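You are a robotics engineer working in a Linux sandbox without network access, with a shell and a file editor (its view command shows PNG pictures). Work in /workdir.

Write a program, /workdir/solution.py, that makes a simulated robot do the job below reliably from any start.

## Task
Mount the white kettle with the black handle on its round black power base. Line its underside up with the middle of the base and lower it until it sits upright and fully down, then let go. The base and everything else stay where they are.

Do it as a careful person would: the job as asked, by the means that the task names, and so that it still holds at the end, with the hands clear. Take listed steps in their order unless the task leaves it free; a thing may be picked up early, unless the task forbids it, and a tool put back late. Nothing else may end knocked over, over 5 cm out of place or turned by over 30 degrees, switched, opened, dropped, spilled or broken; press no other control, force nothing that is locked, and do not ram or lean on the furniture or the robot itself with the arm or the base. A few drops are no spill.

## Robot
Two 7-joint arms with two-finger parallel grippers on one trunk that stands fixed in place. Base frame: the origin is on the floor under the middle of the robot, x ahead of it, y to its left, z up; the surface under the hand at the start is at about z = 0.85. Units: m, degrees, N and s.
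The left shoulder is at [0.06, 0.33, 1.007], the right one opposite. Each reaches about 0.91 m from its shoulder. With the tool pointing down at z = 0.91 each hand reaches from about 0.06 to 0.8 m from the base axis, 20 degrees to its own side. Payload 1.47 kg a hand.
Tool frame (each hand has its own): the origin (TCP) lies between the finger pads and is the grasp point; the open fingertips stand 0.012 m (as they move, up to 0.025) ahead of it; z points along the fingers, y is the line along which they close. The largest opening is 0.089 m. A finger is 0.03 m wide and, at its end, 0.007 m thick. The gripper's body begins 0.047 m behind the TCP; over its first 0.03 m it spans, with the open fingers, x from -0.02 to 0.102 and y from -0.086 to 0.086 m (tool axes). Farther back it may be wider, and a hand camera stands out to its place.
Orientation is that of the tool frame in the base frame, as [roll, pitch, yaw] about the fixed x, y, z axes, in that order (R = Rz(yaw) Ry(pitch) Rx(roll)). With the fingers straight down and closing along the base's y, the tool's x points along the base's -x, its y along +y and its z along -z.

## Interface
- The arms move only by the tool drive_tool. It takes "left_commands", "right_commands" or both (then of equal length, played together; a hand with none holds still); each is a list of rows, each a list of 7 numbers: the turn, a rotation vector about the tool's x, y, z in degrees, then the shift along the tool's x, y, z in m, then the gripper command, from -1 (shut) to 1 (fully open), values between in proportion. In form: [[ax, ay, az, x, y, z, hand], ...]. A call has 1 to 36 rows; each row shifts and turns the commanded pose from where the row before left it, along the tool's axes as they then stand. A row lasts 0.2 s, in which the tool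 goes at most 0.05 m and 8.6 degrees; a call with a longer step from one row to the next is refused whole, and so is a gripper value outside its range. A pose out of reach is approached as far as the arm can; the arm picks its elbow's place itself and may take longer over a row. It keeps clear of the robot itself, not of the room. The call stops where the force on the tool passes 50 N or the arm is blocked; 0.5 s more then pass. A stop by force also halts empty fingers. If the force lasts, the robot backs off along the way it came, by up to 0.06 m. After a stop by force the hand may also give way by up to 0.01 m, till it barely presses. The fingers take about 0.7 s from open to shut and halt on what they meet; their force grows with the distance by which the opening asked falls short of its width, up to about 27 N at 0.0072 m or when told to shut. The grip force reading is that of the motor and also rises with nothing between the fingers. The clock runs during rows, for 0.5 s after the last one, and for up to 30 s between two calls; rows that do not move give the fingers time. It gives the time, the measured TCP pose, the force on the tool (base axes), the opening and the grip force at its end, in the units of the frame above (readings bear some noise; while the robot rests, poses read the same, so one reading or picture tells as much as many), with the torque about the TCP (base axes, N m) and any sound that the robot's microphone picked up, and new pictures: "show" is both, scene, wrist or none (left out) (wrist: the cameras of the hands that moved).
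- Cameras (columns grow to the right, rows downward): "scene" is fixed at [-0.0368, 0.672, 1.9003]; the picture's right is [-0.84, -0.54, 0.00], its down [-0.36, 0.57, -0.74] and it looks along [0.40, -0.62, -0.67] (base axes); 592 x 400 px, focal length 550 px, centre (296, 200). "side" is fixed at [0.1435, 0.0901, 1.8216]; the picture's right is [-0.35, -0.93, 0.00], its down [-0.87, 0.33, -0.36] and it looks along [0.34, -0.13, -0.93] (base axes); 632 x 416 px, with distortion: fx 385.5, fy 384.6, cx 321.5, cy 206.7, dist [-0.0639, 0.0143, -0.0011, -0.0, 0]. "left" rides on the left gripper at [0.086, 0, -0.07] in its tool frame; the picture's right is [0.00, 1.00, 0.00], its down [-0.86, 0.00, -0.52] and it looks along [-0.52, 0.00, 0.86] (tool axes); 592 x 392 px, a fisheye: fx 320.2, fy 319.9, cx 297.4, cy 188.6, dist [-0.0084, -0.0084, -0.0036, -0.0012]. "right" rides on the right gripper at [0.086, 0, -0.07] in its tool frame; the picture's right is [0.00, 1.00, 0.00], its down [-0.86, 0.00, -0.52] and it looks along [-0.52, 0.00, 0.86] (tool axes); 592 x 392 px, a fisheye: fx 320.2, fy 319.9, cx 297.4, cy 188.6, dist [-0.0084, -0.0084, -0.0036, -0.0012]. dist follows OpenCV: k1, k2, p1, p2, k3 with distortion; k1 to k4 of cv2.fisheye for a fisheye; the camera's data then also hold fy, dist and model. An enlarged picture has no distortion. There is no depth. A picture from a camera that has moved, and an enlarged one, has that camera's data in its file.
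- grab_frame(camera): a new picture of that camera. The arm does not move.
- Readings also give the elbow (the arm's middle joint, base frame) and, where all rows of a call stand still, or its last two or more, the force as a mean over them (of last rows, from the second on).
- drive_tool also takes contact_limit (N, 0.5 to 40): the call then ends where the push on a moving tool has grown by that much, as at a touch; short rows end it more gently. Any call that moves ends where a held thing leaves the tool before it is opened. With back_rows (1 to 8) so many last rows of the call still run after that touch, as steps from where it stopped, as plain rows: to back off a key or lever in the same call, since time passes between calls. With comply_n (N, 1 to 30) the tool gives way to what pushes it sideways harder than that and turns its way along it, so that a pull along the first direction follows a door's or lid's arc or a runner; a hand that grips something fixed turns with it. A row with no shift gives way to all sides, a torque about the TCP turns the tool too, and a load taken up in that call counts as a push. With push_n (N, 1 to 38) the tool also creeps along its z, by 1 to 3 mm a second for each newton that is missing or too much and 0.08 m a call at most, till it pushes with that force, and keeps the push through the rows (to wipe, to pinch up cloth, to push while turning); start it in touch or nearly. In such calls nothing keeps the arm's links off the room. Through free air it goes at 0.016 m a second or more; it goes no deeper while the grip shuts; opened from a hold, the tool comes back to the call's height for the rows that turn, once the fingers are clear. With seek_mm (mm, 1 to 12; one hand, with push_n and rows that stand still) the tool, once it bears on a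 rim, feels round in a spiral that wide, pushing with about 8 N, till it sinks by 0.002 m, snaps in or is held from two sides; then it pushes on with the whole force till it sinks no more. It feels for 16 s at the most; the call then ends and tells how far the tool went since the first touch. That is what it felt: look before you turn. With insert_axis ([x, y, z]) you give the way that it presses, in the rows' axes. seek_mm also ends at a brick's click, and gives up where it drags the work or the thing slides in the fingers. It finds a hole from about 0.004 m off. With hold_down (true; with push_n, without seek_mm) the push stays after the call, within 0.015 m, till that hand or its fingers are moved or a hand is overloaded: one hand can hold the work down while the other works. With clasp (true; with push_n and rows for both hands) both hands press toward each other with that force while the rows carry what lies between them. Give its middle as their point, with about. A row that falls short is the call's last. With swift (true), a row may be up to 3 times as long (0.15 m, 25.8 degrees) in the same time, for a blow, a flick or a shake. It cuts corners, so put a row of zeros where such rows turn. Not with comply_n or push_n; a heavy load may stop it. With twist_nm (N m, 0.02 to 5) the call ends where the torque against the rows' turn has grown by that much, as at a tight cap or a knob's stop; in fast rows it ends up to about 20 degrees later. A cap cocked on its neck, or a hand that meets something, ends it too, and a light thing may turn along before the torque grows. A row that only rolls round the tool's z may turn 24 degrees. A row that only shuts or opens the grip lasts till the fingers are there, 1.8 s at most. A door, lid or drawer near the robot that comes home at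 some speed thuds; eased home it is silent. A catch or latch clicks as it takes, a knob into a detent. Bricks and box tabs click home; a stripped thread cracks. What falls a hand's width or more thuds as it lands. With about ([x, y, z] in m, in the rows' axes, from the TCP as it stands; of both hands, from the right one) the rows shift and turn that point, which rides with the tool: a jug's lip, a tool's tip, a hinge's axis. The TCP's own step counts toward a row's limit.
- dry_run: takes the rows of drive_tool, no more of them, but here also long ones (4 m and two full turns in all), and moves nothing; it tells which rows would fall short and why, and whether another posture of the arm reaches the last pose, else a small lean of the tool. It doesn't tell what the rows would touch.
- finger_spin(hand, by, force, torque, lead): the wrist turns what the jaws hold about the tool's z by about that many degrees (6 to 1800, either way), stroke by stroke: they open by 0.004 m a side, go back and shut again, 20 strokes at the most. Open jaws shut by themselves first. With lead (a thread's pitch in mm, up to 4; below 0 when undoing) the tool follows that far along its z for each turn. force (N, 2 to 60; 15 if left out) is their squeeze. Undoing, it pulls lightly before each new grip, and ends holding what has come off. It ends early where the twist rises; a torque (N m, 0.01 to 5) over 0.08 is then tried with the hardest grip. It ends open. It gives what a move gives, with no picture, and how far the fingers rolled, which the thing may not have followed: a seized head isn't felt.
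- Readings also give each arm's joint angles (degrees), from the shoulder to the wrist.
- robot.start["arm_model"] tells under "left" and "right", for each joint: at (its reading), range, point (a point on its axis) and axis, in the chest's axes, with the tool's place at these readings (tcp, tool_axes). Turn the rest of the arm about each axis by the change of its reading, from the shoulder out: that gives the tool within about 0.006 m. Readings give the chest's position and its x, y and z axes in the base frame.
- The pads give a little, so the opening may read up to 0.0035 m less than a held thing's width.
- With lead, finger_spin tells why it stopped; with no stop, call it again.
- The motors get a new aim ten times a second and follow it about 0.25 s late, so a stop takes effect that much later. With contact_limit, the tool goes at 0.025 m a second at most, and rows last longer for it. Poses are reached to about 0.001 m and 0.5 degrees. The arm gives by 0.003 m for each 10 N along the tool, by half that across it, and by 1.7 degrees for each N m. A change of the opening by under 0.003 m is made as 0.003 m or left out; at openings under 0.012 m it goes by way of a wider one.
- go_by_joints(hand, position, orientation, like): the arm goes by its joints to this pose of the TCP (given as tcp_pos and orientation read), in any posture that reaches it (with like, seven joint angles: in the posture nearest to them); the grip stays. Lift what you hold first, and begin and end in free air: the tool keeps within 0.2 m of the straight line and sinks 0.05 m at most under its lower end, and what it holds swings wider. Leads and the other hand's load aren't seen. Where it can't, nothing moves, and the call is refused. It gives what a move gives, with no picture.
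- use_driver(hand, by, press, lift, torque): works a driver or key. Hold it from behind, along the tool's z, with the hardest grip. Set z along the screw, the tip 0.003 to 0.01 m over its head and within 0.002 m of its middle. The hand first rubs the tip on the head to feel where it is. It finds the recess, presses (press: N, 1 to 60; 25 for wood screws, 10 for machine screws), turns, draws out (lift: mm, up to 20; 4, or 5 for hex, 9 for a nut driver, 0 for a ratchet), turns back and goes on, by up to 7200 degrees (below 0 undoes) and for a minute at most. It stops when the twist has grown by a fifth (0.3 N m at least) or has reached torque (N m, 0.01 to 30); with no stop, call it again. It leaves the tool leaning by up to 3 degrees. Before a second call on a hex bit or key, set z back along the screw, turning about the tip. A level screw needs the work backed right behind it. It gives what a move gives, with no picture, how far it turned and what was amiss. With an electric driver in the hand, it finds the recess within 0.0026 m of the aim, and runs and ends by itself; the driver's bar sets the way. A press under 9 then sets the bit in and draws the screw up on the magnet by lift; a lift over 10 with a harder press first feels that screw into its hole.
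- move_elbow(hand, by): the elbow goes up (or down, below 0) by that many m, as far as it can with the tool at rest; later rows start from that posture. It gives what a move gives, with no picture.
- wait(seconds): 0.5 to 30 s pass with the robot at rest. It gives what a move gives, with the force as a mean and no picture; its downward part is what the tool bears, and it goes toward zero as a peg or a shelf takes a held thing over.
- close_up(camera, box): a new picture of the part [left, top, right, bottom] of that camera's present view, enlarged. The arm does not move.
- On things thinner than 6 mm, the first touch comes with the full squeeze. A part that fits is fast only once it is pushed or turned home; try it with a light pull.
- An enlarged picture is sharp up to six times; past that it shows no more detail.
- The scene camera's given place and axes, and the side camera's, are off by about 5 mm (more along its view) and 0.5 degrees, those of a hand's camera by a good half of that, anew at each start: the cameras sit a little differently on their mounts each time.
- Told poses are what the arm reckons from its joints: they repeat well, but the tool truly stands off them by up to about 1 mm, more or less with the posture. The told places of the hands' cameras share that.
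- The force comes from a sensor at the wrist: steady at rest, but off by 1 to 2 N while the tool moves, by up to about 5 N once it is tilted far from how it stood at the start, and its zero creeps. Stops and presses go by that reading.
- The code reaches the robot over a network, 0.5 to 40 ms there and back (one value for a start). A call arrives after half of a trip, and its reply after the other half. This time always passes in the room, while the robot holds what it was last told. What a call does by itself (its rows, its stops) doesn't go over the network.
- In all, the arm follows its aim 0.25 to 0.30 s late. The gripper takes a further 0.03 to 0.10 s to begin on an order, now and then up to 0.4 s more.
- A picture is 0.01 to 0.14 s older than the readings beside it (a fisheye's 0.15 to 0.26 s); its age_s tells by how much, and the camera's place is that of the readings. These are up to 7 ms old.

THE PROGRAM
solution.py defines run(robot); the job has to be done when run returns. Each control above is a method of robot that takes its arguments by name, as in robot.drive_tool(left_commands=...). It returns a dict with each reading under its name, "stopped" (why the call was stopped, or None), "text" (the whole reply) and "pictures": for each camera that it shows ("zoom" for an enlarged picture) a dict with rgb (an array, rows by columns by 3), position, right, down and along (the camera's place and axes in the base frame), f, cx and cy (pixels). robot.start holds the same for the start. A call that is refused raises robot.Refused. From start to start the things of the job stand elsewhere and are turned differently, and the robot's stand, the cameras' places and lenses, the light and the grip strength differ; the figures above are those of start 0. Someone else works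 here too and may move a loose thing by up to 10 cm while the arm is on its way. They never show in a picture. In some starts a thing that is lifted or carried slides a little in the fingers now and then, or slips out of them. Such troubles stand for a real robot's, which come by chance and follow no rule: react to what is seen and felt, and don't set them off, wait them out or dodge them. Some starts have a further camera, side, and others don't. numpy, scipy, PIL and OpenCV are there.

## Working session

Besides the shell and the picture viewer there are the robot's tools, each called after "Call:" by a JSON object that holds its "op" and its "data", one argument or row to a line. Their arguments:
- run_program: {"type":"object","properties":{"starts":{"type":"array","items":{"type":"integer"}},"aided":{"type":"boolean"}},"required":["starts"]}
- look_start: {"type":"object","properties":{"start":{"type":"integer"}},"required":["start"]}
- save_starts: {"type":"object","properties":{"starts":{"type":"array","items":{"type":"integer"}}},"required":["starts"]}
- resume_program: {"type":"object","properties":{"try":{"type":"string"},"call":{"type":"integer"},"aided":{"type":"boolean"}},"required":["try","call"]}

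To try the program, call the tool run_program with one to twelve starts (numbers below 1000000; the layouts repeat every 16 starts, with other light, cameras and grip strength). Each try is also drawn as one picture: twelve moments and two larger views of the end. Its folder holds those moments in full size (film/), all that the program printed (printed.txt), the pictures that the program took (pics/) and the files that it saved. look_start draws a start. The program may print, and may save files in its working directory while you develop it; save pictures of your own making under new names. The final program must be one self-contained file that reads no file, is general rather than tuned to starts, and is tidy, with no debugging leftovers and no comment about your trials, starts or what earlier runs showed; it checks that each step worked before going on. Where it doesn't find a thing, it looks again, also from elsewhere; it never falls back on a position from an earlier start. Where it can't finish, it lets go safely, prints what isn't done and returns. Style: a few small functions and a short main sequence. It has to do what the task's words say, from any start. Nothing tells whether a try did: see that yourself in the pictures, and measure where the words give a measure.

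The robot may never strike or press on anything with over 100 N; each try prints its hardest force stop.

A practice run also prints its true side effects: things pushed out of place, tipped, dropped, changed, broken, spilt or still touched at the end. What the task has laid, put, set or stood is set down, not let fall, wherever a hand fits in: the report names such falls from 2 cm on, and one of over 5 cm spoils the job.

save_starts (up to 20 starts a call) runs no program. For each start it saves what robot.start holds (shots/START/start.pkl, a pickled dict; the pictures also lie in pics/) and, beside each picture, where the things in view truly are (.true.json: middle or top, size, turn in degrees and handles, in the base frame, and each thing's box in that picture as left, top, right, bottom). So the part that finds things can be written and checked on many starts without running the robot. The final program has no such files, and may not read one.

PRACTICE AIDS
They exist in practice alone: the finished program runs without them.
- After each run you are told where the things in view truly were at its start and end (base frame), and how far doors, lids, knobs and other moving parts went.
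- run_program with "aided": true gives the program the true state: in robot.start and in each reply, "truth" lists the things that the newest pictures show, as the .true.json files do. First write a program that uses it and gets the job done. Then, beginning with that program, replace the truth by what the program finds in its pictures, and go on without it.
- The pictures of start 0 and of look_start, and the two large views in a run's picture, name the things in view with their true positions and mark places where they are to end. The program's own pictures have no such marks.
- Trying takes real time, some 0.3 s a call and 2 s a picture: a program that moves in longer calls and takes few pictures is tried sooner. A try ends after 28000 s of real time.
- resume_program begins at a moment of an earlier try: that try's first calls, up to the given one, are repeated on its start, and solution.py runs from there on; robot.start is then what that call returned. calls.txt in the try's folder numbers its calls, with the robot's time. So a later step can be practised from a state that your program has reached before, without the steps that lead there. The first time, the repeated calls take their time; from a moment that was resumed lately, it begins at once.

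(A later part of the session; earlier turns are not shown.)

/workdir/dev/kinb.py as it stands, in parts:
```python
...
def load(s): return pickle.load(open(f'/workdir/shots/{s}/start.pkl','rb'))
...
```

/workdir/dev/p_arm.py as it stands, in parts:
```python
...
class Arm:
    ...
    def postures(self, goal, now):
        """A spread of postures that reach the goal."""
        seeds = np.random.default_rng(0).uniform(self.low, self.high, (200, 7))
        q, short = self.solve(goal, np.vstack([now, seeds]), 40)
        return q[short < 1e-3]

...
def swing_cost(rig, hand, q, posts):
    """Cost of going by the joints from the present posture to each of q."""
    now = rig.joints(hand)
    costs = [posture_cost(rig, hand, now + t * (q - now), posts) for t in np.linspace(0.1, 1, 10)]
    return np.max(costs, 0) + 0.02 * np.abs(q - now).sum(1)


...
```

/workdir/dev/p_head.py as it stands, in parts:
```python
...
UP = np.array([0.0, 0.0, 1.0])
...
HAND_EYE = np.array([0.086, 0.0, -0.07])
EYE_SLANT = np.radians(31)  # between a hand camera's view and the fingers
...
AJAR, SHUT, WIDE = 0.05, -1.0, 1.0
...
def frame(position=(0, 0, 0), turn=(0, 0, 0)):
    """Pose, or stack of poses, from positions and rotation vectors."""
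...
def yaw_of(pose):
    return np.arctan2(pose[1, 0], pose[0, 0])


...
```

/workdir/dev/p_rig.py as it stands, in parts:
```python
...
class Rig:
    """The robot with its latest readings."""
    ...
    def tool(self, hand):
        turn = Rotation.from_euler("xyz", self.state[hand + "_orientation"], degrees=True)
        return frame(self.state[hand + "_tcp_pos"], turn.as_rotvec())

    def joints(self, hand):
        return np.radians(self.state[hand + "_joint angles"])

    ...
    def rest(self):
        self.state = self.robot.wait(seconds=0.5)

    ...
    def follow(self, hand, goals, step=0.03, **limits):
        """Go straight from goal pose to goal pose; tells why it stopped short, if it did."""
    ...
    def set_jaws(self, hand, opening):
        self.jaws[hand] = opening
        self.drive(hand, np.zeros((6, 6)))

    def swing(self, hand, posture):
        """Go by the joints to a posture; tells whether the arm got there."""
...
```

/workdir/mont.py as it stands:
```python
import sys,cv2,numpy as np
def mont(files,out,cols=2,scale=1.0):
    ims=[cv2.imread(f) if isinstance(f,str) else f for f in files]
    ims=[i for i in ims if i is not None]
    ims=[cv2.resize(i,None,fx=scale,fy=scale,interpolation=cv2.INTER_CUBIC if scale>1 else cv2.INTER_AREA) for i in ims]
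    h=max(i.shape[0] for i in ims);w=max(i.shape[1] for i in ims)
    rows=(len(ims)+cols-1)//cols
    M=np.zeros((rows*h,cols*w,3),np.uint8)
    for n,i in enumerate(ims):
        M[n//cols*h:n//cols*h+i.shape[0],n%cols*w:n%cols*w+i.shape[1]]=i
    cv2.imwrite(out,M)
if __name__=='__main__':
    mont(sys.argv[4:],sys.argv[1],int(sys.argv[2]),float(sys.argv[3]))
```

Call:
{"op": "run_program", "data": {
  "starts": [28,20],
  "aided": true
}}

```text
start 28: the program crashed; ended at 4 s after 2 calls; force stops 0; side effects: none; picture: runs/012_start28/film.png
truly, at the start (base frame, m): kettle middle [0.319, 0.116, 0.948], turned -83.0 degrees; kettle base top [0.81, 0.02, 0.867], turned -154.0 degrees; kettle lid middle [0.316, 0.144, 1.049], turned to -0.0 degrees (shut 0.0, open 82.0); electric pot lid middle [0.723, -0.33, 1.065], turned -90.0 degrees; electric pot heat dial middle [0.593, -0.33, 0.902], turned to 210.0 degrees (shut 210.0, open 0.0); electric pot middle [0.723, -0.33, 0.945], turned -90.0 degrees; measuring jug middle [0.498, -0.165, 0.922], turned -90.0 degrees; kettle switch middle [0.226, 0.081, 0.872], turned to 0.0 degrees (shut 0.0, open 14.0); rice bowl middle [0.515, 0.315, 0.884], turned -90.0 degrees; saucer middle [0.565, 0.167, 0.86], turned -90.0 degrees; electric pot plug middle [0.888, -0.13, 0.965], turned -90.0 degrees; electric pot cord middle [0.847, -0.167, 0.872]; kitchen scale tare button middle [0.675, 0.221, 0.869], slid to -0.0 (shut 0.0, open 0.002)
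truly, at the end (base frame, m): kettle middle [0.319, 0.116, 0.948], turned -83.0 degrees; kettle base top [0.81, 0.02, 0.867], turned -154.0 degrees; kettle lid middle [0.316, 0.144, 1.049], turned to -0.0 degrees (shut 0.0, open 82.0); electric pot lid middle [0.723, -0.33, 1.065], turned -90.0 degrees; kettle switch middle [0.226, 0.081, 0.872], turned to 0.0 degrees (shut 0.0, open 14.0); rice bowl middle [0.515, 0.315, 0.884], turned -90.0 degrees; electric pot heat dial middle [0.593, -0.33, 0.902], turned to 210.0 degrees (shut 210.0, open 0.0); saucer middle [0.565, 0.167, 0.86], turned -90.0 degrees; electric pot middle [0.723, -0.33, 0.945], turned -90.0 degrees
truly, parts that move: kettle lid turns from 0 (shut) to 82 (open) degrees: -0 at the start, -0 to -0 on the way, -0 at the end; electric pot heat dial turns from 210 (shut) to 0 (open) degrees: 210 at the start, 210 to 210 on the way, 210 at the end; kettle switch turns from 0 (shut) to 14 (open) degrees: 0 at the start, 0 to 0 on the way, 0 at the end; kitchen scale tare button slides from 0 (shut) to 2 (open) mm: -0 at the start, -0 to -0 on the way, -0 at the end
Traceback (most recent call last):
  File "solution.py", line 303, in run
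    q=rig.arms[h].postures(viewing_pose(B+eye,B+[.04,0,0]),rig.joints(h)); c=swing_cost(rig,h,q,[(.3,.1,.1,1.08)])
                                                                             ~~~~~~~~~~^^^^^^^^^^^^^^^^^^^^^^^^^^^
  File "solution.py", line 182, in swing_cost
    costs = [posture_cost(rig, hand, now + t * (q - now), posts) for t in np.linspace(0.1, 1, 10)]
             ~~~~~~~~~~~~^^^^^^^^^^^^^^^^^^^^^^^^^^^^^^^^^^^^^^^
  File "solution.py", line 176, in posture_cost
    return sum(crowding(room) for room in rooms)
  File "solution.py", line 176, in <genexpr>
    return sum(crowding(room) for room in rooms)
               ~~~~~~~~^^^^^^
  File "solution.py", line 143, in crowding
    return (np.clip(0.05 - room, 0, None) ** 2).reshape(len(room), -1).max(1) / 0.05 ** 2
           ~~~~~~~~~~~~~~~~~~~~~~~~~~~~~~~~~~~~~~~~~~~~^^^^^^^^^^^^^^^
ValueError: cannot reshape array of size 0 into shape (0,newaxis)

start 20: the program crashed; ended at 4 s after 2 calls; force stops 0; side effects: none; picture: runs/012_start20/film.png
truly, at the start (base frame, m): kettle middle [0.325, 0.141, 0.948], turned -171.0 degrees; kettle base top [0.833, 0.059, 0.867], turned 48.0 degrees; kettle lid middle [0.353, 0.145, 1.049], turned to -0.0 degrees (shut 0.0, open 82.0); kettle switch middle [0.286, 0.233, 0.872], turned to -0.0 degrees (shut 0.0, open 14.0); measuring jug middle [0.548, -0.115, 0.922], turned -90.0 degrees; rice bowl middle [0.565, 0.365, 0.884], turned -90.0 degrees; saucer middle [0.615, 0.217, 0.86], turned -90.0 degrees; kitchen scale tare button middle [0.725, 0.271, 0.869], slid to -0.0 (shut 0.0, open 0.002); electric pot heat dial middle [0.643, -0.28, 0.902], turned to 210.0 degrees (shut 210.0, open 0.0); teaspoon middle [0.535,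 0.605, 0.857], turned -68.0 degrees
truly, at the end (base frame, m): kettle middle [0.325, 0.141, 0.948], turned -171.0 degrees; kettle base top [0.833, 0.059, 0.867], turned 48.0 degrees; kettle lid middle [0.353, 0.145, 1.049], turned to -0.0 degrees (shut 0.0, open 82.0); kettle switch middle [0.286, 0.233, 0.872], turned to -0.0 degrees (shut 0.0, open 14.0); rice bowl middle [0.565, 0.365, 0.884], turned -90.0 degrees; saucer middle [0.615, 0.217, 0.86], turned -90.0 degrees
truly, parts that move: kettle lid turns from 0 (shut) to 82 (open) degrees: -0 at the start, -0 to -0 on the way, -0 at the end; kettle switch turns from 0 (shut) to 14 (open) degrees: -0 at the start, -0 to -0 on the way, -0 at the end; kitchen scale tare button slides from 0 (shut) to 2 (open) mm: -0 at the start, -0 to -0 on the way, -0 at the end; electric pot heat dial turns from 210 (shut) to 0 (open) degrees: 210 at the start, 210 to 210 on the way, 210 at the end
Traceback (most recent call last):
  File "solution.py", line 303, in run
    q=rig.arms[h].postures(viewing_pose(B+eye,B+[.04,0,0]),rig.joints(h)); c=swing_cost(rig,h,q,[(.3,.1,.1,1.08)])
                                                                             ~~~~~~~~~~^^^^^^^^^^^^^^^^^^^^^^^^^^^
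  File "solution.py", line 182, in swing_cost
    costs = [posture_cost(rig, hand, now + t * (q - now), posts) for t in np.linspace(0.1, 1, 10)]
             ~~~~~~~~~~~~^^^^^^^^^^^^^^^^^^^^^^^^^^^^^^^^^^^^^^^
  File "solution.py", line 176, in posture_cost
    return sum(crowding(room) for room in rooms)
  File "solution.py", line 176, in <genexpr>
    return sum(crowding(room) for room in rooms)
               ~~~~~~~~^^^^^^
  File "solution.py", line 143, in crowding
    return (np.clip(0.05 - room, 0, None) ** 2).reshape(len(room), -1).max(1) / 0.05 ** 2
           ~~~~~~~~~~~~~~~~~~~~~~~~~~~~~~~~~~~~~~~~~~~~^^^^^^^^^^^^^^^
ValueError: cannot reshape array of size 0 into shape (0,newaxis)
```

```bash
cd /workdir; cat > dev/e9.py <<'EOF'


import pickle
def up_pose(eye,target):
    ray=np.subtract(target,eye); pitch=np.arctan2(np.hypot(*ray[:2]),-ray[2])+EYE_SLANT-np.radians(10)
    return frame(eye,np.arctan2(ray[1],ray[0])*UP)@frame(turn=[0,np.pi-pitch,0])@frame(turn=np.pi*UP)@frame(-HAND_EYE)
def run(robot):
    np.set_printoptions(suppress=True,linewidth=200,precision=4)
    rig=Rig(robot); h='left'; T={t['name']:t for t in robot.start['truth']}; b=T['kettle base']; B=np.array([*(b.get('top') or b['centre'])[:2],.87]); out=[]
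    rig.follow('left',[frame((1.22-rig.tool(h)[2,3])*UP)@rig.tool(h)]); rig.follow('right',[frame([-.05,-.2,.15])@rig.tool('right')])
    for eye in ([-.1,.0,.38],[-.16,.2,.33],[-.25,-.12,.36]):
        q=rig.arms[h].postures(up_pose(B+eye,B+[.03,0,0]),rig.joints(h))
        if not len(q): print('no',eye); continue
        c=swing_cost(rig,h,q,[(.3,.1,.1,1.08)])
        print(c.min(),rig.swing(h,q[c.argmin()])); rig.rest()
        r=robot.close_up(camera=h,box=[197,45,397,245]); out.append(r['pictures']['zoom'])
    print([t for t in r['truth'] if 'base' in t['name']]); pickle.dump(out,open('out.pkl','wb'))
EOF
cat dev/p_head.py dev/p_arm.py dev/p_rig.py dev/e9.py > solution.py
```

```text
(no output)
```

Call:
{"op": "run_program", "data": {
  "starts": [28,20],
  "aided": true
}}

```text
start 28: the program ran to its end; ended at 19 s after 11 calls; force stops 0; side effects: none; picture: runs/013_start28/film.png
truly, at the start (base frame, m): kettle middle [0.319, 0.116, 0.948], turned -83.0 degrees; kettle base top [0.81, 0.02, 0.867], turned -154.0 degrees; kettle lid middle [0.316, 0.144, 1.049], turned to -0.0 degrees (shut 0.0, open 82.0); electric pot lid middle [0.723, -0.33, 1.065], turned -90.0 degrees; electric pot heat dial middle [0.593, -0.33, 0.902], turned to 210.0 degrees (shut 210.0, open 0.0); electric pot middle [0.723, -0.33, 0.945], turned -90.0 degrees; measuring jug middle [0.498, -0.165, 0.922], turned -90.0 degrees; kettle switch middle [0.226, 0.081, 0.872], turned to 0.0 degrees (shut 0.0, open 14.0); rice bowl middle [0.515, 0.315, 0.884], turned -90.0 degrees; saucer middle [0.565, 0.167, 0.86], turned -90.0 degrees; electric pot plug middle [0.888, -0.13, 0.965], turned -90.0 degrees; electric pot cord middle [0.847, -0.167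, 0.872]; kitchen scale tare button middle [0.675, 0.221, 0.869], slid to -0.0 (shut 0.0, open 0.002)
truly, at the end (base frame, m): kettle middle [0.319, 0.116, 0.948], turned -83.0 degrees; kettle base top [0.81, 0.02, 0.867], turned -154.0 degrees; measuring jug middle [0.498, -0.165, 0.922], turned -90.0 degrees; electric pot lid middle [0.723, -0.33, 1.065], turned -90.0 degrees; electric pot heat dial middle [0.593, -0.33, 0.902], turned to 210.0 degrees (shut 210.0, open 0.0); electric pot plug middle [0.888, -0.13, 0.965], turned -90.0 degrees; electric pot middle [0.723, -0.33, 0.945], turned -90.0 degrees; kettle lid middle [0.316, 0.144, 1.049], turned to -0.0 degrees (shut 0.0, open 82.0); kettle base middle [0.81, 0.02, 0.861], turned -154.0 degrees; saucer middle [0.565, 0.167, 0.86], turned -90.0 degrees; electric pot cord middle [0.847, -0.167, 0.872]; kettle base plug middle [0.888, 0.09, 0.965], turned -90.0 degrees; kettle base cord middle [0.867, 0.026, 0.882]; kitchen scale tare button middle [0.675, 0.221, 0.869], slid to -0.0 (shut 0.0, open 0.002)
truly, parts that move: kettle lid turns from 0 (shut) to 82 (open) degrees: -0 at the start, -0 to -0 on the way, -0 at the end; electric pot heat dial turns from 210 (shut) to 0 (open) degrees: 210 at the start, 210 to 210 on the way, 210 at the end; kettle switch turns from 0 (shut) to 14 (open) degrees: 0 at the start, 0 to 0 on the way, 0 at the end; kitchen scale tare button slides from 0 (shut) to 2 (open) mm: -0 at the start, -0 to -0 on the way, -0 at the end
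0.11048390791903026 True
0.10474999069336331 True
0.15685316488750778 True
[{'name': 'kettle base', 'top': [0.81, 0.02, 0.867], 'size': [0.02, 0.02], 'yaw': -154.0}, {'name': 'kettle base', 'centre': [0.81, 0.02, 0.861], 'size': [0.179, 0.179, 0.023], 'yaw': -154.0, 'tilt': 0, 'foot_top_z': [0.85, 0.873]}, {'name': 'kettle base plug', 'centre': [0.888, 0.09, 0.965], 'size': [0.036, 0.04, 0.043], 'yaw': -90.0, 'tilt': 90, 'foot_top_z': [0.945, 0.985]}, {'name': 'kettle base cord', 'centre': [0.867, 0.026, 0.882], 'corners': [[0.877, 0.09, 0.935], [0.876, 0.089, 0.928], [0.846, -0.055, 0.858], [0.853, -0.056, 0.859]], 'top_z': 0.935}]

start 20: the program ran to its end; ended at 18 s after 11 calls; force stops 0; side effects: none; picture: runs/013_start20/film.png
truly, at the start (base frame, m): kettle middle [0.325, 0.141, 0.948], turned -171.0 degrees; kettle base top [0.833, 0.059, 0.867], turned 48.0 degrees; kettle lid middle [0.353, 0.145, 1.049], turned to -0.0 degrees (shut 0.0, open 82.0); kettle switch middle [0.286, 0.233, 0.872], turned to -0.0 degrees (shut 0.0, open 14.0); measuring jug middle [0.548, -0.115, 0.922], turned -90.0 degrees; rice bowl middle [0.565, 0.365, 0.884], turned -90.0 degrees; saucer middle [0.615, 0.217, 0.86], turned -90.0 degrees; kitchen scale tare button middle [0.725, 0.271, 0.869], slid to -0.0 (shut 0.0, open 0.002); electric pot heat dial middle [0.643, -0.28, 0.902], turned to 210.0 degrees (shut 210.0, open 0.0); teaspoon middle [0.535, 0.605, 0.857], turned -68.0 degrees
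truly, at the end (base frame, m): kettle middle [0.325, 0.141, 0.948], turned -171.0 degrees; kettle base top [0.833, 0.059, 0.867], turned 48.0 degrees; measuring jug middle [0.548, -0.115, 0.922], turned -90.0 degrees; electric pot lid middle [0.773, -0.28, 1.065], turned -90.0 degrees; electric pot heat dial middle [0.643, -0.28, 0.902], turned to 210.0 degrees (shut 210.0, open 0.0); kettle lid middle [0.353, 0.145, 1.049], turned to -0.0 degrees (shut 0.0, open 82.0); electric pot middle [0.773, -0.28, 0.945], turned -90.0 degrees; electric pot plug middle [0.938, -0.08, 0.965], turned -90.0 degrees; kettle base middle [0.833, 0.059, 0.861], turned 48.0 degrees; saucer middle [0.615, 0.217, 0.86], turned -90.0 degrees; electric pot cord middle [0.897, -0.117, 0.872]; kettle base cord middle [0.859, 0.132, 0.882]; kettle base plug middle [0.938, 0.14, 0.965], turned -90.0 degrees; kitchen scale tare button middle [0.725, 0.271, 0.869], slid to -0.0 (shut 0.0, open 0.002)
truly, parts that move: kettle lid turns from 0 (shut) to 82 (open) degrees: -0 at the start, -0 to -0 on the way, -0 at the end; kettle switch turns from 0 (shut) to 14 (open) degrees: -0 at the start, -0 to -0 on the way, -0 at the end; kitchen scale tare button slides from 0 (shut) to 2 (open) mm: -0 at the start, -0 to -0 on the way, -0 at the end; electric pot heat dial turns from 210 (shut) to 0 (open) degrees: 210 at the start, 210 to 210 on the way, 210 at the end
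0.16350145215890108 True
0.09968560655344068 True
0.09349869510481902 True
[{'name': 'kettle base', 'top': [0.833, 0.059, 0.867], 'size': [0.02, 0.02], 'yaw': 48.0}, {'name': 'kettle base', 'centre': [0.833, 0.059, 0.861], 'size': [0.179, 0.179, 0.023], 'yaw': 48.0, 'tilt': 0, 'foot_top_z': [0.85, 0.873]}, {'name': 'kettle base cord', 'centre': [0.859, 0.132, 0.882], 'corners': [[0.927, 0.14, 0.935], [0.927, 0.14, 0.935], [0.774, 0.12, 0.861], [0.771, 0.114, 0.858]], 'top_z': 0.935}, {'name': 'kettle base plug', 'centre': [0.938, 0.14, 0.965], 'size': [0.036, 0.04, 0.043], 'yaw': -90.0, 'tilt': 90, 'foot_top_z': [0.945, 0.985]}]
```

```bash
cd /workdir; python3 - <<'EOF'
import pickle,numpy as np,cv2,sys
sys.path.insert(0,'.')
from mont import mont
ims=[]
for s in (28,20):
    for p in pickle.load(open(f'runs/013_start{s}/out.pkl','rb')): ims.append((255*(p['rgb'][...,::-1]/255.)**0.55).astype(np.uint8))
mont(ims,'v/a.png',3,1)
EOF
```

```text
(no output)
```

View /workdir/v/a.png

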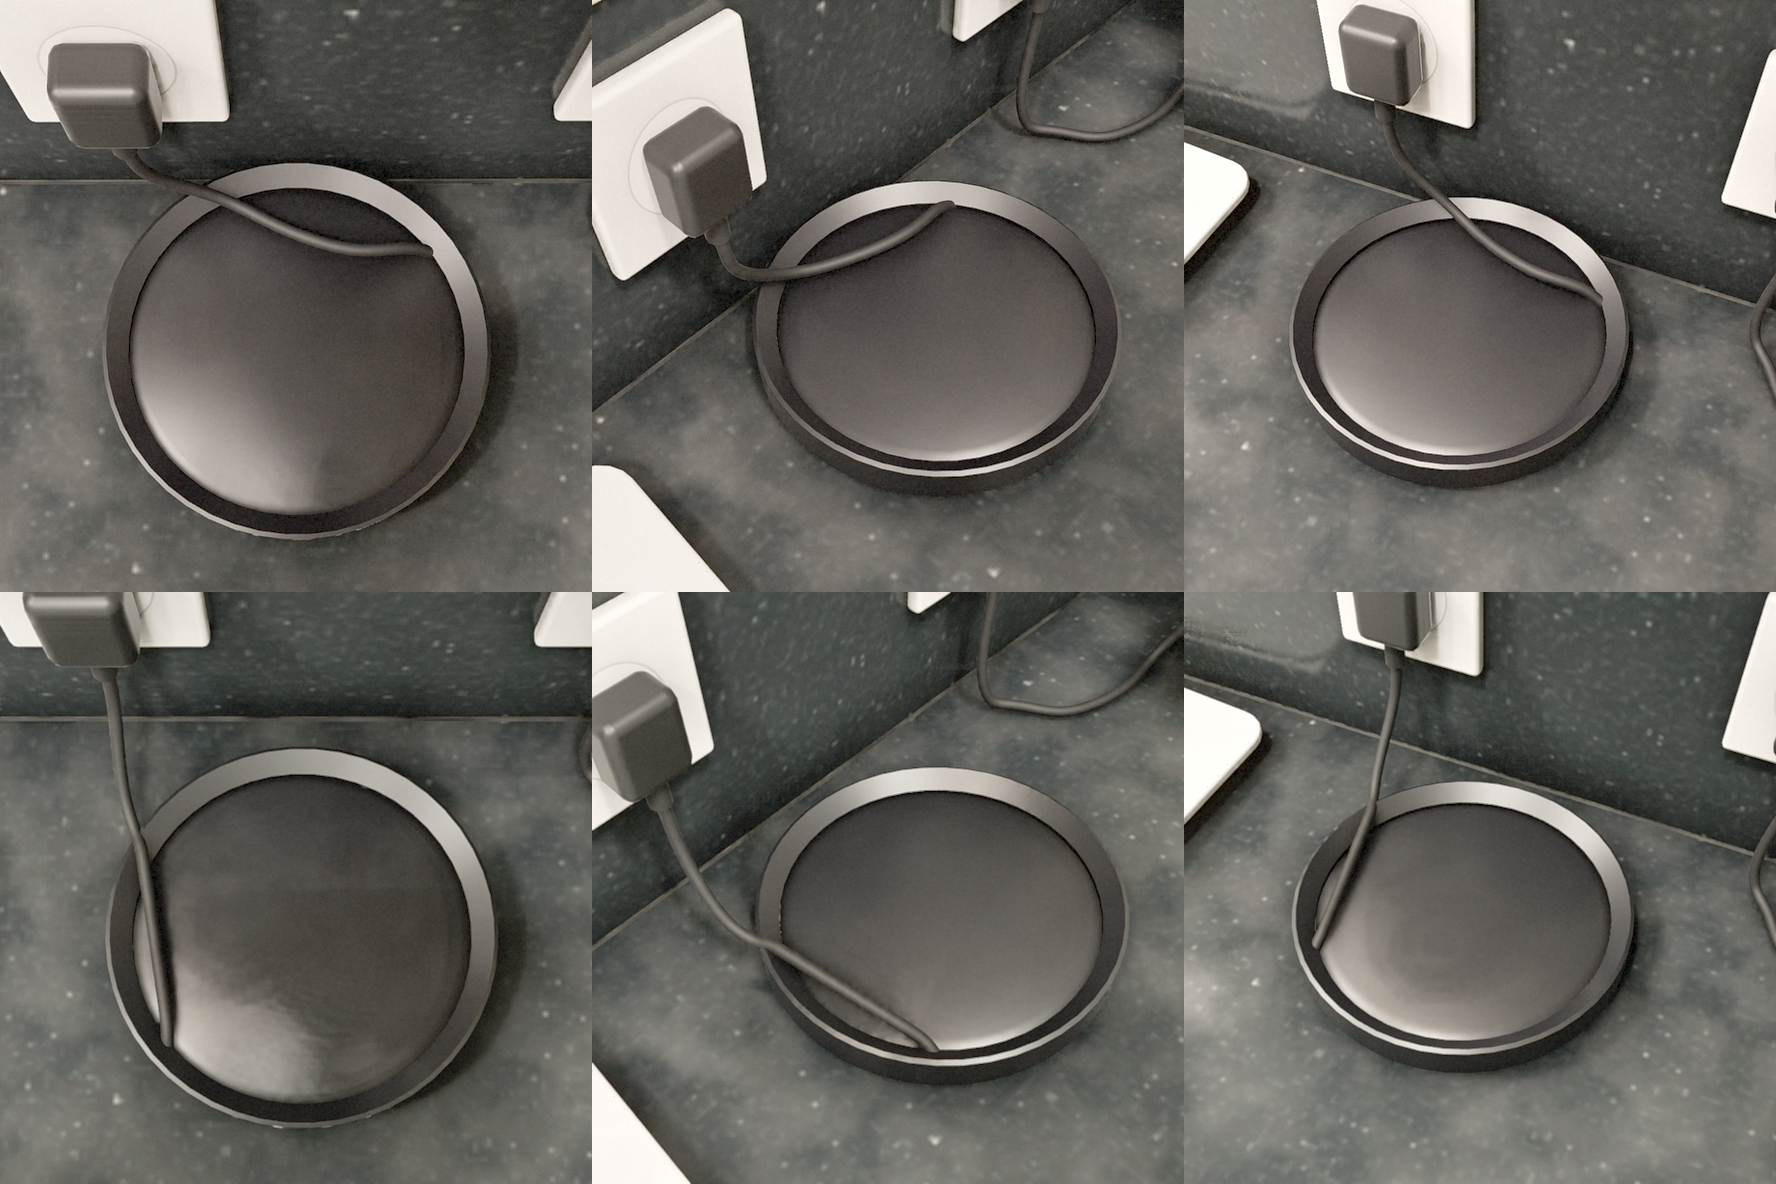

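```bash
cd /workdir; cat > dev/t11.py <<'EOF'
import pickle,glob,numpy as np
acc={}
for f in glob.glob('runs/009_*/log.pkl'):
    for e in pickle.load(open(f,'rb'))['log'][:10]:
        T={t['name']:t for t in e['truth']}
        if 'kettle' not in T or 'centre' not in T['kettle']: continue
        k=T['kettle']; y=np.radians(k['yaw']); R=np.array([[np.cos(y),-np.sin(y),0],[np.sin(y),np.cos(y),0],[0,0,1]])
        for n in ('kettle','kettle lid','kettle switch'):
            for key in ('centre','handles','pivot'):
                if key in T.get(n,{}): acc.setdefault((n,key),[]).append((np.ravel(T[n][key])[:3]-k['centre'])@R+[.0285,0,.098])
for k,v in acc.items(): print(k,np.mean(v,0).round(4).tolist(),np.std(v,0).round(4),len(v))
EOF
python3 dev/t11.py
```

```text
('kettle', 'centre') [0.0285, 0.0, 0.098] [0. 0. 0.] 120
('kettle', 'handles') [0.122, 0.0002, 0.113] [0.0004 0.0005 0.    ] 120
('kettle lid', 'centre') [0.0003, 0.0006, 0.199] [0.0003 0.0003 0.    ] 96
('kettle lid', 'handles') [-0.0159, 0.0001, 0.222] [0.0005 0.0004 0.    ] 96
('kettle lid', 'pivot') [0.0586, 0.0, 0.199] [0.0003 0.0004 0.    ] 96
('kettle switch', 'centre') [0.0526, -0.0965, 0.022] [0.0005 0.0004 0.    ] 32
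('kettle switch', 'handles') [0.0551, -0.101, 0.026] [0.0004 0.0002 0.    ] 32
('kettle switch', 'pivot') [0.0332, -0.0626, 0.022] [0.0005 0.0003 0.    ] 32
```

```bash
cd /workdir; cat > dev/tr.py <<'EOF'


LOCAL={('kettle','centre'):[.028,0,.098],('kettle','handles'):[.1215,0,.113],('kettle lid','centre'):[-.0002,.0005,.199],('kettle lid','handles'):[-.0164,0,.222],('kettle lid','pivot'):[.0581,0,.199],('kettle switch','pivot'):[.0327,-.0626,.022],('kettle switch','centre'):[.0521,-.0965,.022]}
def true_kettle(truth):
    T={t['name']:t for t in truth}
    pts=[(v,np.ravel(T[n][k])[:3]) for (n,k),v in LOCAL.items() if k in T.get(n,{})]
    if 'kettle' not in T or 'centre' not in T['kettle']: return None
    k=T['kettle']
    if k['tilt']==0 and k['foot_top_z'][0] in (.85,.866) or len(pts)<3:
        if k['tilt']>1: return None
        R=frame(turn=np.radians(k['yaw'])*UP)[:3,:3]; a,b=map(np.array,zip(*pts)); return frame((b-a@R.T).mean(0),np.radians(k['yaw'])*UP)
    a,b=map(np.array,zip(*pts)); R=Rotation.align_vectors(b-b.mean(0),a-a.mean(0))[0]
    return frame(b.mean(0)-R.apply(a.mean(0)),R.as_rotvec())
def true_base(truth):
    b=next((t for t in truth if t['name']=='kettle base'),None)
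    return b and frame([*(b.get('top') or b['centre'])[:2],.85])
EOF
cat > dev/e8.py <<'EOF'


def run(robot):
    np.set_printoptions(suppress=True,linewidth=200,precision=4)
    rig=Rig.__new__(Rig); rig.robot=robot; rig.state=robot.start; rig.jaws={'left':SHUT,'right':WIDE}; h='left'
    def see(tag):
        rig.rest(); tr=robot.close_up(camera='right',box=[140,100,260,220])['truth']; T={t['name']:t for t in tr}; K=true_kettle(tr); Bs=true_base(tr)
        print(tag,(K-Bs)[:3,3]*1000//.1/10,np.degrees(K[:2,2]).round(1),'cord',T.get('kettle base cord',{}).get('centre'),'base',Bs[:2,3],T['kettle base']['yaw'],'F',rig.state['left_force']); return K,Bs
    K,Bs=see('start'); y=yaw_of(K); grip=np.linalg.inv(K)@rig.tool(h)
    B=Bs[:3,3]+.016*UP; way=np.array([1.,0,0])
    def pose(d,up):
        tilt=np.radians(5)*np.sqrt(d/.03); edge=B+(0.075-d)*way
        return frame(edge+up*UP,tilt*np.cross(UP,way))@frame(-0.075*way,y*UP)@grip
    rig.follow(h,[pose(.05,.02)]); K,_=see('tilted'); grip=np.linalg.inv(K)@rig.tool(h)
    st=rig.follow(h,[pose(.05,-.01)],step=.002,contact_limit=4); see('touch')
    up=(rig.tool(h)-pose(.05,0))[2,3]; print(up)
    for d in (.04,.03,.02,.012,.006,.002,0):
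        st=rig.follow(h,[pose(d,up)],step=.002); see(d)
    rig.follow(h,[pose(0,-.01)],step=.002,contact_limit=6); see('down')
    rig.set_jaws(h,AJAR); see('open')
EOF
cat dev/p_head.py dev/p_arm.py dev/p_rig.py dev/tr.py dev/e8.py > solution.py
```

```text
(no output)
```

Call:
{"op": "resume_program", "data": {
  "try": "009_start28",
  "call": 47,
  "aided": true
}}

```text
start 28: the program ran to its end; ended at 92 s after 35 calls; force stops 0; side effects: none; picture: runs/014_start28/film.png
truly, at the start (base frame, m): kettle middle [0.319, 0.116, 0.948], turned -83.0 degrees; kettle base top [0.81, 0.02, 0.867], turned -154.0 degrees; kettle lid middle [0.316, 0.144, 1.049], turned to -0.0 degrees (shut 0.0, open 82.0); electric pot lid middle [0.723, -0.33, 1.065], turned -90.0 degrees; electric pot heat dial middle [0.593, -0.33, 0.902], turned to 210.0 degrees (shut 210.0, open 0.0); electric pot middle [0.723, -0.33, 0.945], turned -90.0 degrees; measuring jug middle [0.498, -0.165, 0.922], turned -90.0 degrees; kettle switch middle [0.226, 0.081, 0.872], turned to 0.0 degrees (shut 0.0, open 14.0); rice bowl middle [0.515, 0.315, 0.884], turned -90.0 degrees; saucer middle [0.565, 0.167, 0.86], turned -90.0 degrees; electric pot plug middle [0.888, -0.13, 0.965], turned -90.0 degrees; electric pot cord middle [0.847, -0.167, 0.872]; kitchen scale tare button middle [0.675, 0.221, 0.869], slid to -0.0 (shut 0.0, open 0.002)
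truly, at the end (base frame, m): kettle middle [0.793, -0.003, 0.967], turned -100.0 degrees; electric pot plug middle [0.888, -0.13, 0.965], turned -90.0 degrees; kettle lid middle [0.802, 0.021, 1.068], turned to -0.0 degrees (shut 0.0, open 82.0); kettle switch middle [0.69, -0.006, 0.895], turned to 0.0 degrees (shut 0.0, open 14.0); electric pot cord middle [0.847, -0.167, 0.872]; kettle base middle [0.81, 0.02, 0.861], turned -154.0 degrees; kettle base cord middle [0.872, 0.026, 0.881]; kettle base plug middle [0.888, 0.09, 0.965], turned -90.0 degrees; electric pot lid middle [0.723, -0.33, 1.065], turned -90.0 degrees; electric pot middle [0.723, -0.33, 0.945], turned -90.0 degrees; measuring jug middle [0.498, -0.165, 0.922], turned -90.0 degrees; electric pot heat dial middle [0.593, -0.33, 0.902], turned to 210.0 degrees (shut 210.0, open 0.0); funnel middle [0.975, 0.15, 1.112], turned -90.0 degrees; kitchen scale tare button middle [0.675, 0.221, 0.869], slid to -0.0 (shut 0.0, open 0.002); saucer middle [0.565, 0.167, 0.86], turned -90.0 degrees; kitchen scale middle [0.765, 0.27, 0.859], turned -94.0 degrees
truly, parts that move: kettle lid turns from 0 (shut) to 82 (open) degrees: -0 at the start, -0 to -0 on the way, -0 at the end; electric pot heat dial turns from 210 (shut) to 0 (open) degrees: 210 at the start, 210 to 210 on the way, 210 at the end; kettle switch turns from 0 (shut) to 14 (open) degrees: 0 at the start, 0 to 0 on the way, 0 at the end; kitchen scale tare button slides from 0 (shut) to 2 (open) mm: -0 at the start, -0 to -0 on the way, -0 at the end
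start [ 1.3 -2.7 40.9] [-0.3  1.2] cord [0.867, 0.026, 0.882] base [0.81 0.02] -154.0 F [-0.3, -0.6, -8.8]
tilted [-34.   -6.5  42.8] [3.3 1.3] cord [0.867, 0.026, 0.882] base [0.81 0.02] -154.0 F [-0.1, -0.4, -8.5]
touch [-39.   -1.   21.8] [ 4.4 -0.4] cord [0.867, 0.026, 0.882] base [0.81 0.02] -154.0 F [0.0, -0.6, -5.9]
-0.0033119332547288938
0.04 [-31.8   0.   21.6] [ 4.3 -0.6] cord [0.867, 0.026, 0.882] base [0.81 0.02] -154.0 F [-0.8, -0.3, -6.6]
0.03 [-26.4   0.2  20.7] [ 3.8 -0.5] cord [0.87, 0.026, 0.882] base [0.81 0.02] -154.0 F [-2.1, -0.8, -3.6]
0.02 [-23.1   0.7  21.7] [ 4.5 -0.9] cord [0.871, 0.026, 0.882] base [0.81 0.02] -154.0 F [-3.3, -1.3, -2.3]
0.012 [-17.1   3.5  20.3] [ 3.4 -1.5] cord [0.873, 0.026, 0.882] base [0.81 0.02] -154.0 F [-3.5, -2.1, -1.1]
0.006 [-15.8   3.6  19.6] [ 2.9 -1.3] cord [0.873, 0.026, 0.882] base [0.81 0.02] -154.0 F [-4.2, -2.9, 0.8]
0.002 [-14.1   5.5  19.6] [ 2.3 -1.7] cord [0.873, 0.026, 0.882] base [0.81 0.02] -154.0 F [-3.7, -3.5, 2.6]
0 [-14.1   7.9  19.7] [ 2.1 -2.3] cord [0.873, 0.026, 0.882] base [0.81 0.02] -154.0 F [-1.8, -3.3, 5.6]
down [-15.4   8.7  20.5] [ 1.7 -3.1] cord [0.872, 0.026, 0.881] base [0.81 0.02] -154.0 F [-1.5, -0.4, -3.8]
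open [-16.5   8.5  19.9] [ 2.3 -2.2] cord [0.872, 0.026, 0.881] base [0.81 0.02] -154.0 F [-0.2, -0.4, 0.3]
```

```bash
cd /workdir; cat > dev/e8.py <<'EOF'


def run(robot):
    np.set_printoptions(suppress=True,linewidth=200,precision=4)
    rig=Rig.__new__(Rig); rig.robot=robot; rig.state=robot.start; rig.jaws={'left':SHUT,'right':WIDE}; h='left'
    def see(tag):
        rig.rest(); tr=robot.close_up(camera='right',box=[140,100,260,220])['truth']; T={t['name']:t for t in tr}; K=true_kettle(tr); Bs=true_base(tr)
        print(tag,(K-Bs)[:3,3]*1000//.1/10,np.degrees(K[:2,2]).round(1),round(np.degrees(yaw_of(K))),'cord',T.get('kettle base cord',{}).get('centre'),'base',Bs[:2,3],T['kettle base']['yaw'],'F',rig.state['left_force']); return K,Bs
    K,Bs=see('start'); y=yaw_of(K); grip=np.linalg.inv(K)@rig.tool(h)
    B=Bs[:3,3]+.016*UP; way=np.array([1.,0,0])
    def pose(d,up):
        tilt=np.radians(5.5)*np.sqrt(max(d,.006)/.03); edge=B+(0.075-d)*way
        return frame(edge+up*UP,tilt*np.cross(UP,way))@frame(-0.075*way,y*UP)@grip
    for up in (.02,.008):
        rig.follow(h,[pose(.04,up)]); K,_=see('tilted'); y=yaw_of(K); grip=np.linalg.inv(K)@rig.tool(h)
    for d in (.04,.03,.024,.018,.014,.011,.008,.006,.004,.002,0,0):
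        st=rig.follow(h,[pose(d,.001)],step=.002); K,_=see(d); y=yaw_of(K); grip=np.linalg.inv(K)@rig.tool(h)
        if np.linalg.norm(rig.state['left_force'][:2])>20: break
    rig.set_jaws(h,AJAR); see('open')
EOF
cat dev/p_head.py dev/p_arm.py dev/p_rig.py dev/tr.py dev/e8.py > solution.py
```

```text
(no output)
```

Call:
{"op": "resume_program", "data": {
  "try": "009_start28",
  "call": 47,
  "aided": true
}}

```text
start 28: the program ran to its end; ended at 98 s after 47 calls; force stops 0; side effects: kettle is still touched; picture: runs/015_start28/film.png
truly, at the start (base frame, m): kettle middle [0.319, 0.116, 0.948], turned -83.0 degrees; kettle base top [0.81, 0.02, 0.867], turned -154.0 degrees; kettle lid middle [0.316, 0.144, 1.049], turned to -0.0 degrees (shut 0.0, open 82.0); electric pot lid middle [0.723, -0.33, 1.065], turned -90.0 degrees; electric pot heat dial middle [0.593, -0.33, 0.902], turned to 210.0 degrees (shut 210.0, open 0.0); electric pot middle [0.723, -0.33, 0.945], turned -90.0 degrees; measuring jug middle [0.498, -0.165, 0.922], turned -90.0 degrees; kettle switch middle [0.226, 0.081, 0.872], turned to 0.0 degrees (shut 0.0, open 14.0); rice bowl middle [0.515, 0.315, 0.884], turned -90.0 degrees; saucer middle [0.565, 0.167, 0.86], turned -90.0 degrees; electric pot plug middle [0.888, -0.13, 0.965], turned -90.0 degrees; electric pot cord middle [0.847, -0.167, 0.872]; kitchen scale tare button middle [0.675, 0.221, 0.869], slid to -0.0 (shut 0.0, open 0.002)
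truly, at the end (base frame, m): kettle middle [0.806, -0.004, 0.966], turned -96.0 degrees; electric pot plug middle [0.888, -0.13, 0.965], turned -90.0 degrees; kettle lid middle [0.812, 0.025, 1.067], turned to -0.0 degrees (shut 0.0, open 82.0); electric pot cord middle [0.847, -0.167, 0.872]; kettle switch middle [0.706, -0.018, 0.893], turned to 0.0 degrees (shut 0.0, open 14.0); kettle base middle [0.81, 0.02, 0.861], turned -154.0 degrees; kettle base cord middle [0.876, 0.025, 0.882]; kettle base plug middle [0.888, 0.09, 0.965], turned -90.0 degrees; electric pot lid middle [0.723, -0.33, 1.065], turned -90.0 degrees; electric pot middle [0.723, -0.33, 0.945], turned -90.0 degrees; measuring jug middle [0.498, -0.165, 0.922], turned -90.0 degrees; electric pot heat dial middle [0.593, -0.33, 0.902], turned to 210.0 degrees (shut 210.0, open 0.0); funnel middle [0.975, 0.15, 1.112], turned -90.0 degrees; kitchen scale tare button middle [0.675, 0.221, 0.869], slid to -0.0 (shut 0.0, open 0.002); saucer middle [0.565, 0.167, 0.86], turned -90.0 degrees; kitchen scale middle [0.765, 0.27, 0.859], turned -94.0 degrees
truly, parts that move: kettle lid turns from 0 (shut) to 82 (open) degrees: -0 at the start, -0 to -0 on the way, -0 at the end; electric pot heat dial turns from 210 (shut) to 0 (open) degrees: 210 at the start, 210 to 210 on the way, 210 at the end; kettle switch turns from 0 (shut) to 14 (open) degrees: 0 at the start, 0 to 0 on the way, 0 at the end; kitchen scale tare button slides from 0 (shut) to 2 (open) mm: -0 at the start, -0 to -0 on the way, -0 at the end
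start [ 1.3 -2.7 40.9] [-0.3  1.2] -106 cord [0.867, 0.026, 0.882] base [0.81 0.02] -154.0 F [-0.3, -0.6, -8.8]
tilted [-22.5  -6.5  43.7] [3.1 1. ] -111 cord [0.867, 0.026, 0.882] base [0.81 0.02] -154.0 F [0.1, -0.4, -8.6]
tilted [-35.7  -1.8  32. ] [5.5 0.4] -112 cord [0.867, 0.026, 0.882] base [0.81 0.02] -154.0 F [0.1, -0.6, -8.7]
0.04 [-36.4   0.   25. ] [ 5.7 -0.1] -113 cord [0.867, 0.026, 0.882] base [0.81 0.02] -154.0 F [0.0, -0.5, -8.5]
0.03 [-29.9  -0.6  24.3] [5.6 0. ] -113 cord [0.868, 0.026, 0.882] base [0.81 0.02] -154.0 F [-0.4, -0.4, -8.2]
0.024 [-28.2   1.8  23.9] [ 5.7 -0.3] -111 cord [0.868, 0.026, 0.882] base [0.81 0.02] -154.0 F [-0.9, -0.6, -7.9]
0.018 [-26.1   3.4  23.8] [ 5.9 -0.7] -109 cord [0.869, 0.026, 0.882] base [0.81 0.02] -154.0 F [-0.8, 0.0, -7.3]
0.014 [-23.6   1.9  23.1] [ 5.6 -0.5] -106 cord [0.871, 0.026, 0.882] base [0.81 0.02] -154.0 F [-2.1, -1.7, -5.5]
0.011 [-20.9   3.8  22.8] [ 5.2 -0.8] -103 cord [0.871, 0.026, 0.882] base [0.81 0.02] -154.0 F [-1.4, -1.3, -5.2]
0.008 [-20.    3.1  22.3] [ 5.  -0.9] -99 cord [0.872, 0.026, 0.882] base [0.81 0.02] -154.0 F [-2.1, -1.1, -5.3]
0.006 [-17.    1.6  22.2] [ 4.6 -0.7] -97 cord [0.873, 0.026, 0.881] base [0.81 0.02] -154.0 F [-4.4, -0.9, -4.0]
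0.004 [-8.5 -0.2 20.2] [ 3.3 -0.1] -97 cord [0.874, 0.026, 0.881] base [0.81 0.02] -154.0 F [-7.1, -0.8, -3.7]
0.002 [-6.1 -0.7 20.1] [3.4 0.1] -96 cord [0.875, 0.025, 0.881] base [0.81 0.02] -154.0 F [-8.2, -1.0, -2.9]
0 [-1.6  0.9 19.9] [3.3 0.2] -96 cord [0.876, 0.024, 0.881] base [0.81 0.02] -154.0 F [-8.5, -0.2, -2.2]
0 [-1.5  0.  19.3] [2.8 0.2] -95 cord [0.876, 0.024, 0.881] base [0.81 0.02] -154.0 F [-8.5, 0.9, -2.5]
open [-3.4  3.9 18. ] [1.4 0.2] -96 cord [0.876, 0.025, 0.882] base [0.81 0.02] -154.0 F [-2.2, -3.9, 0.2]
```

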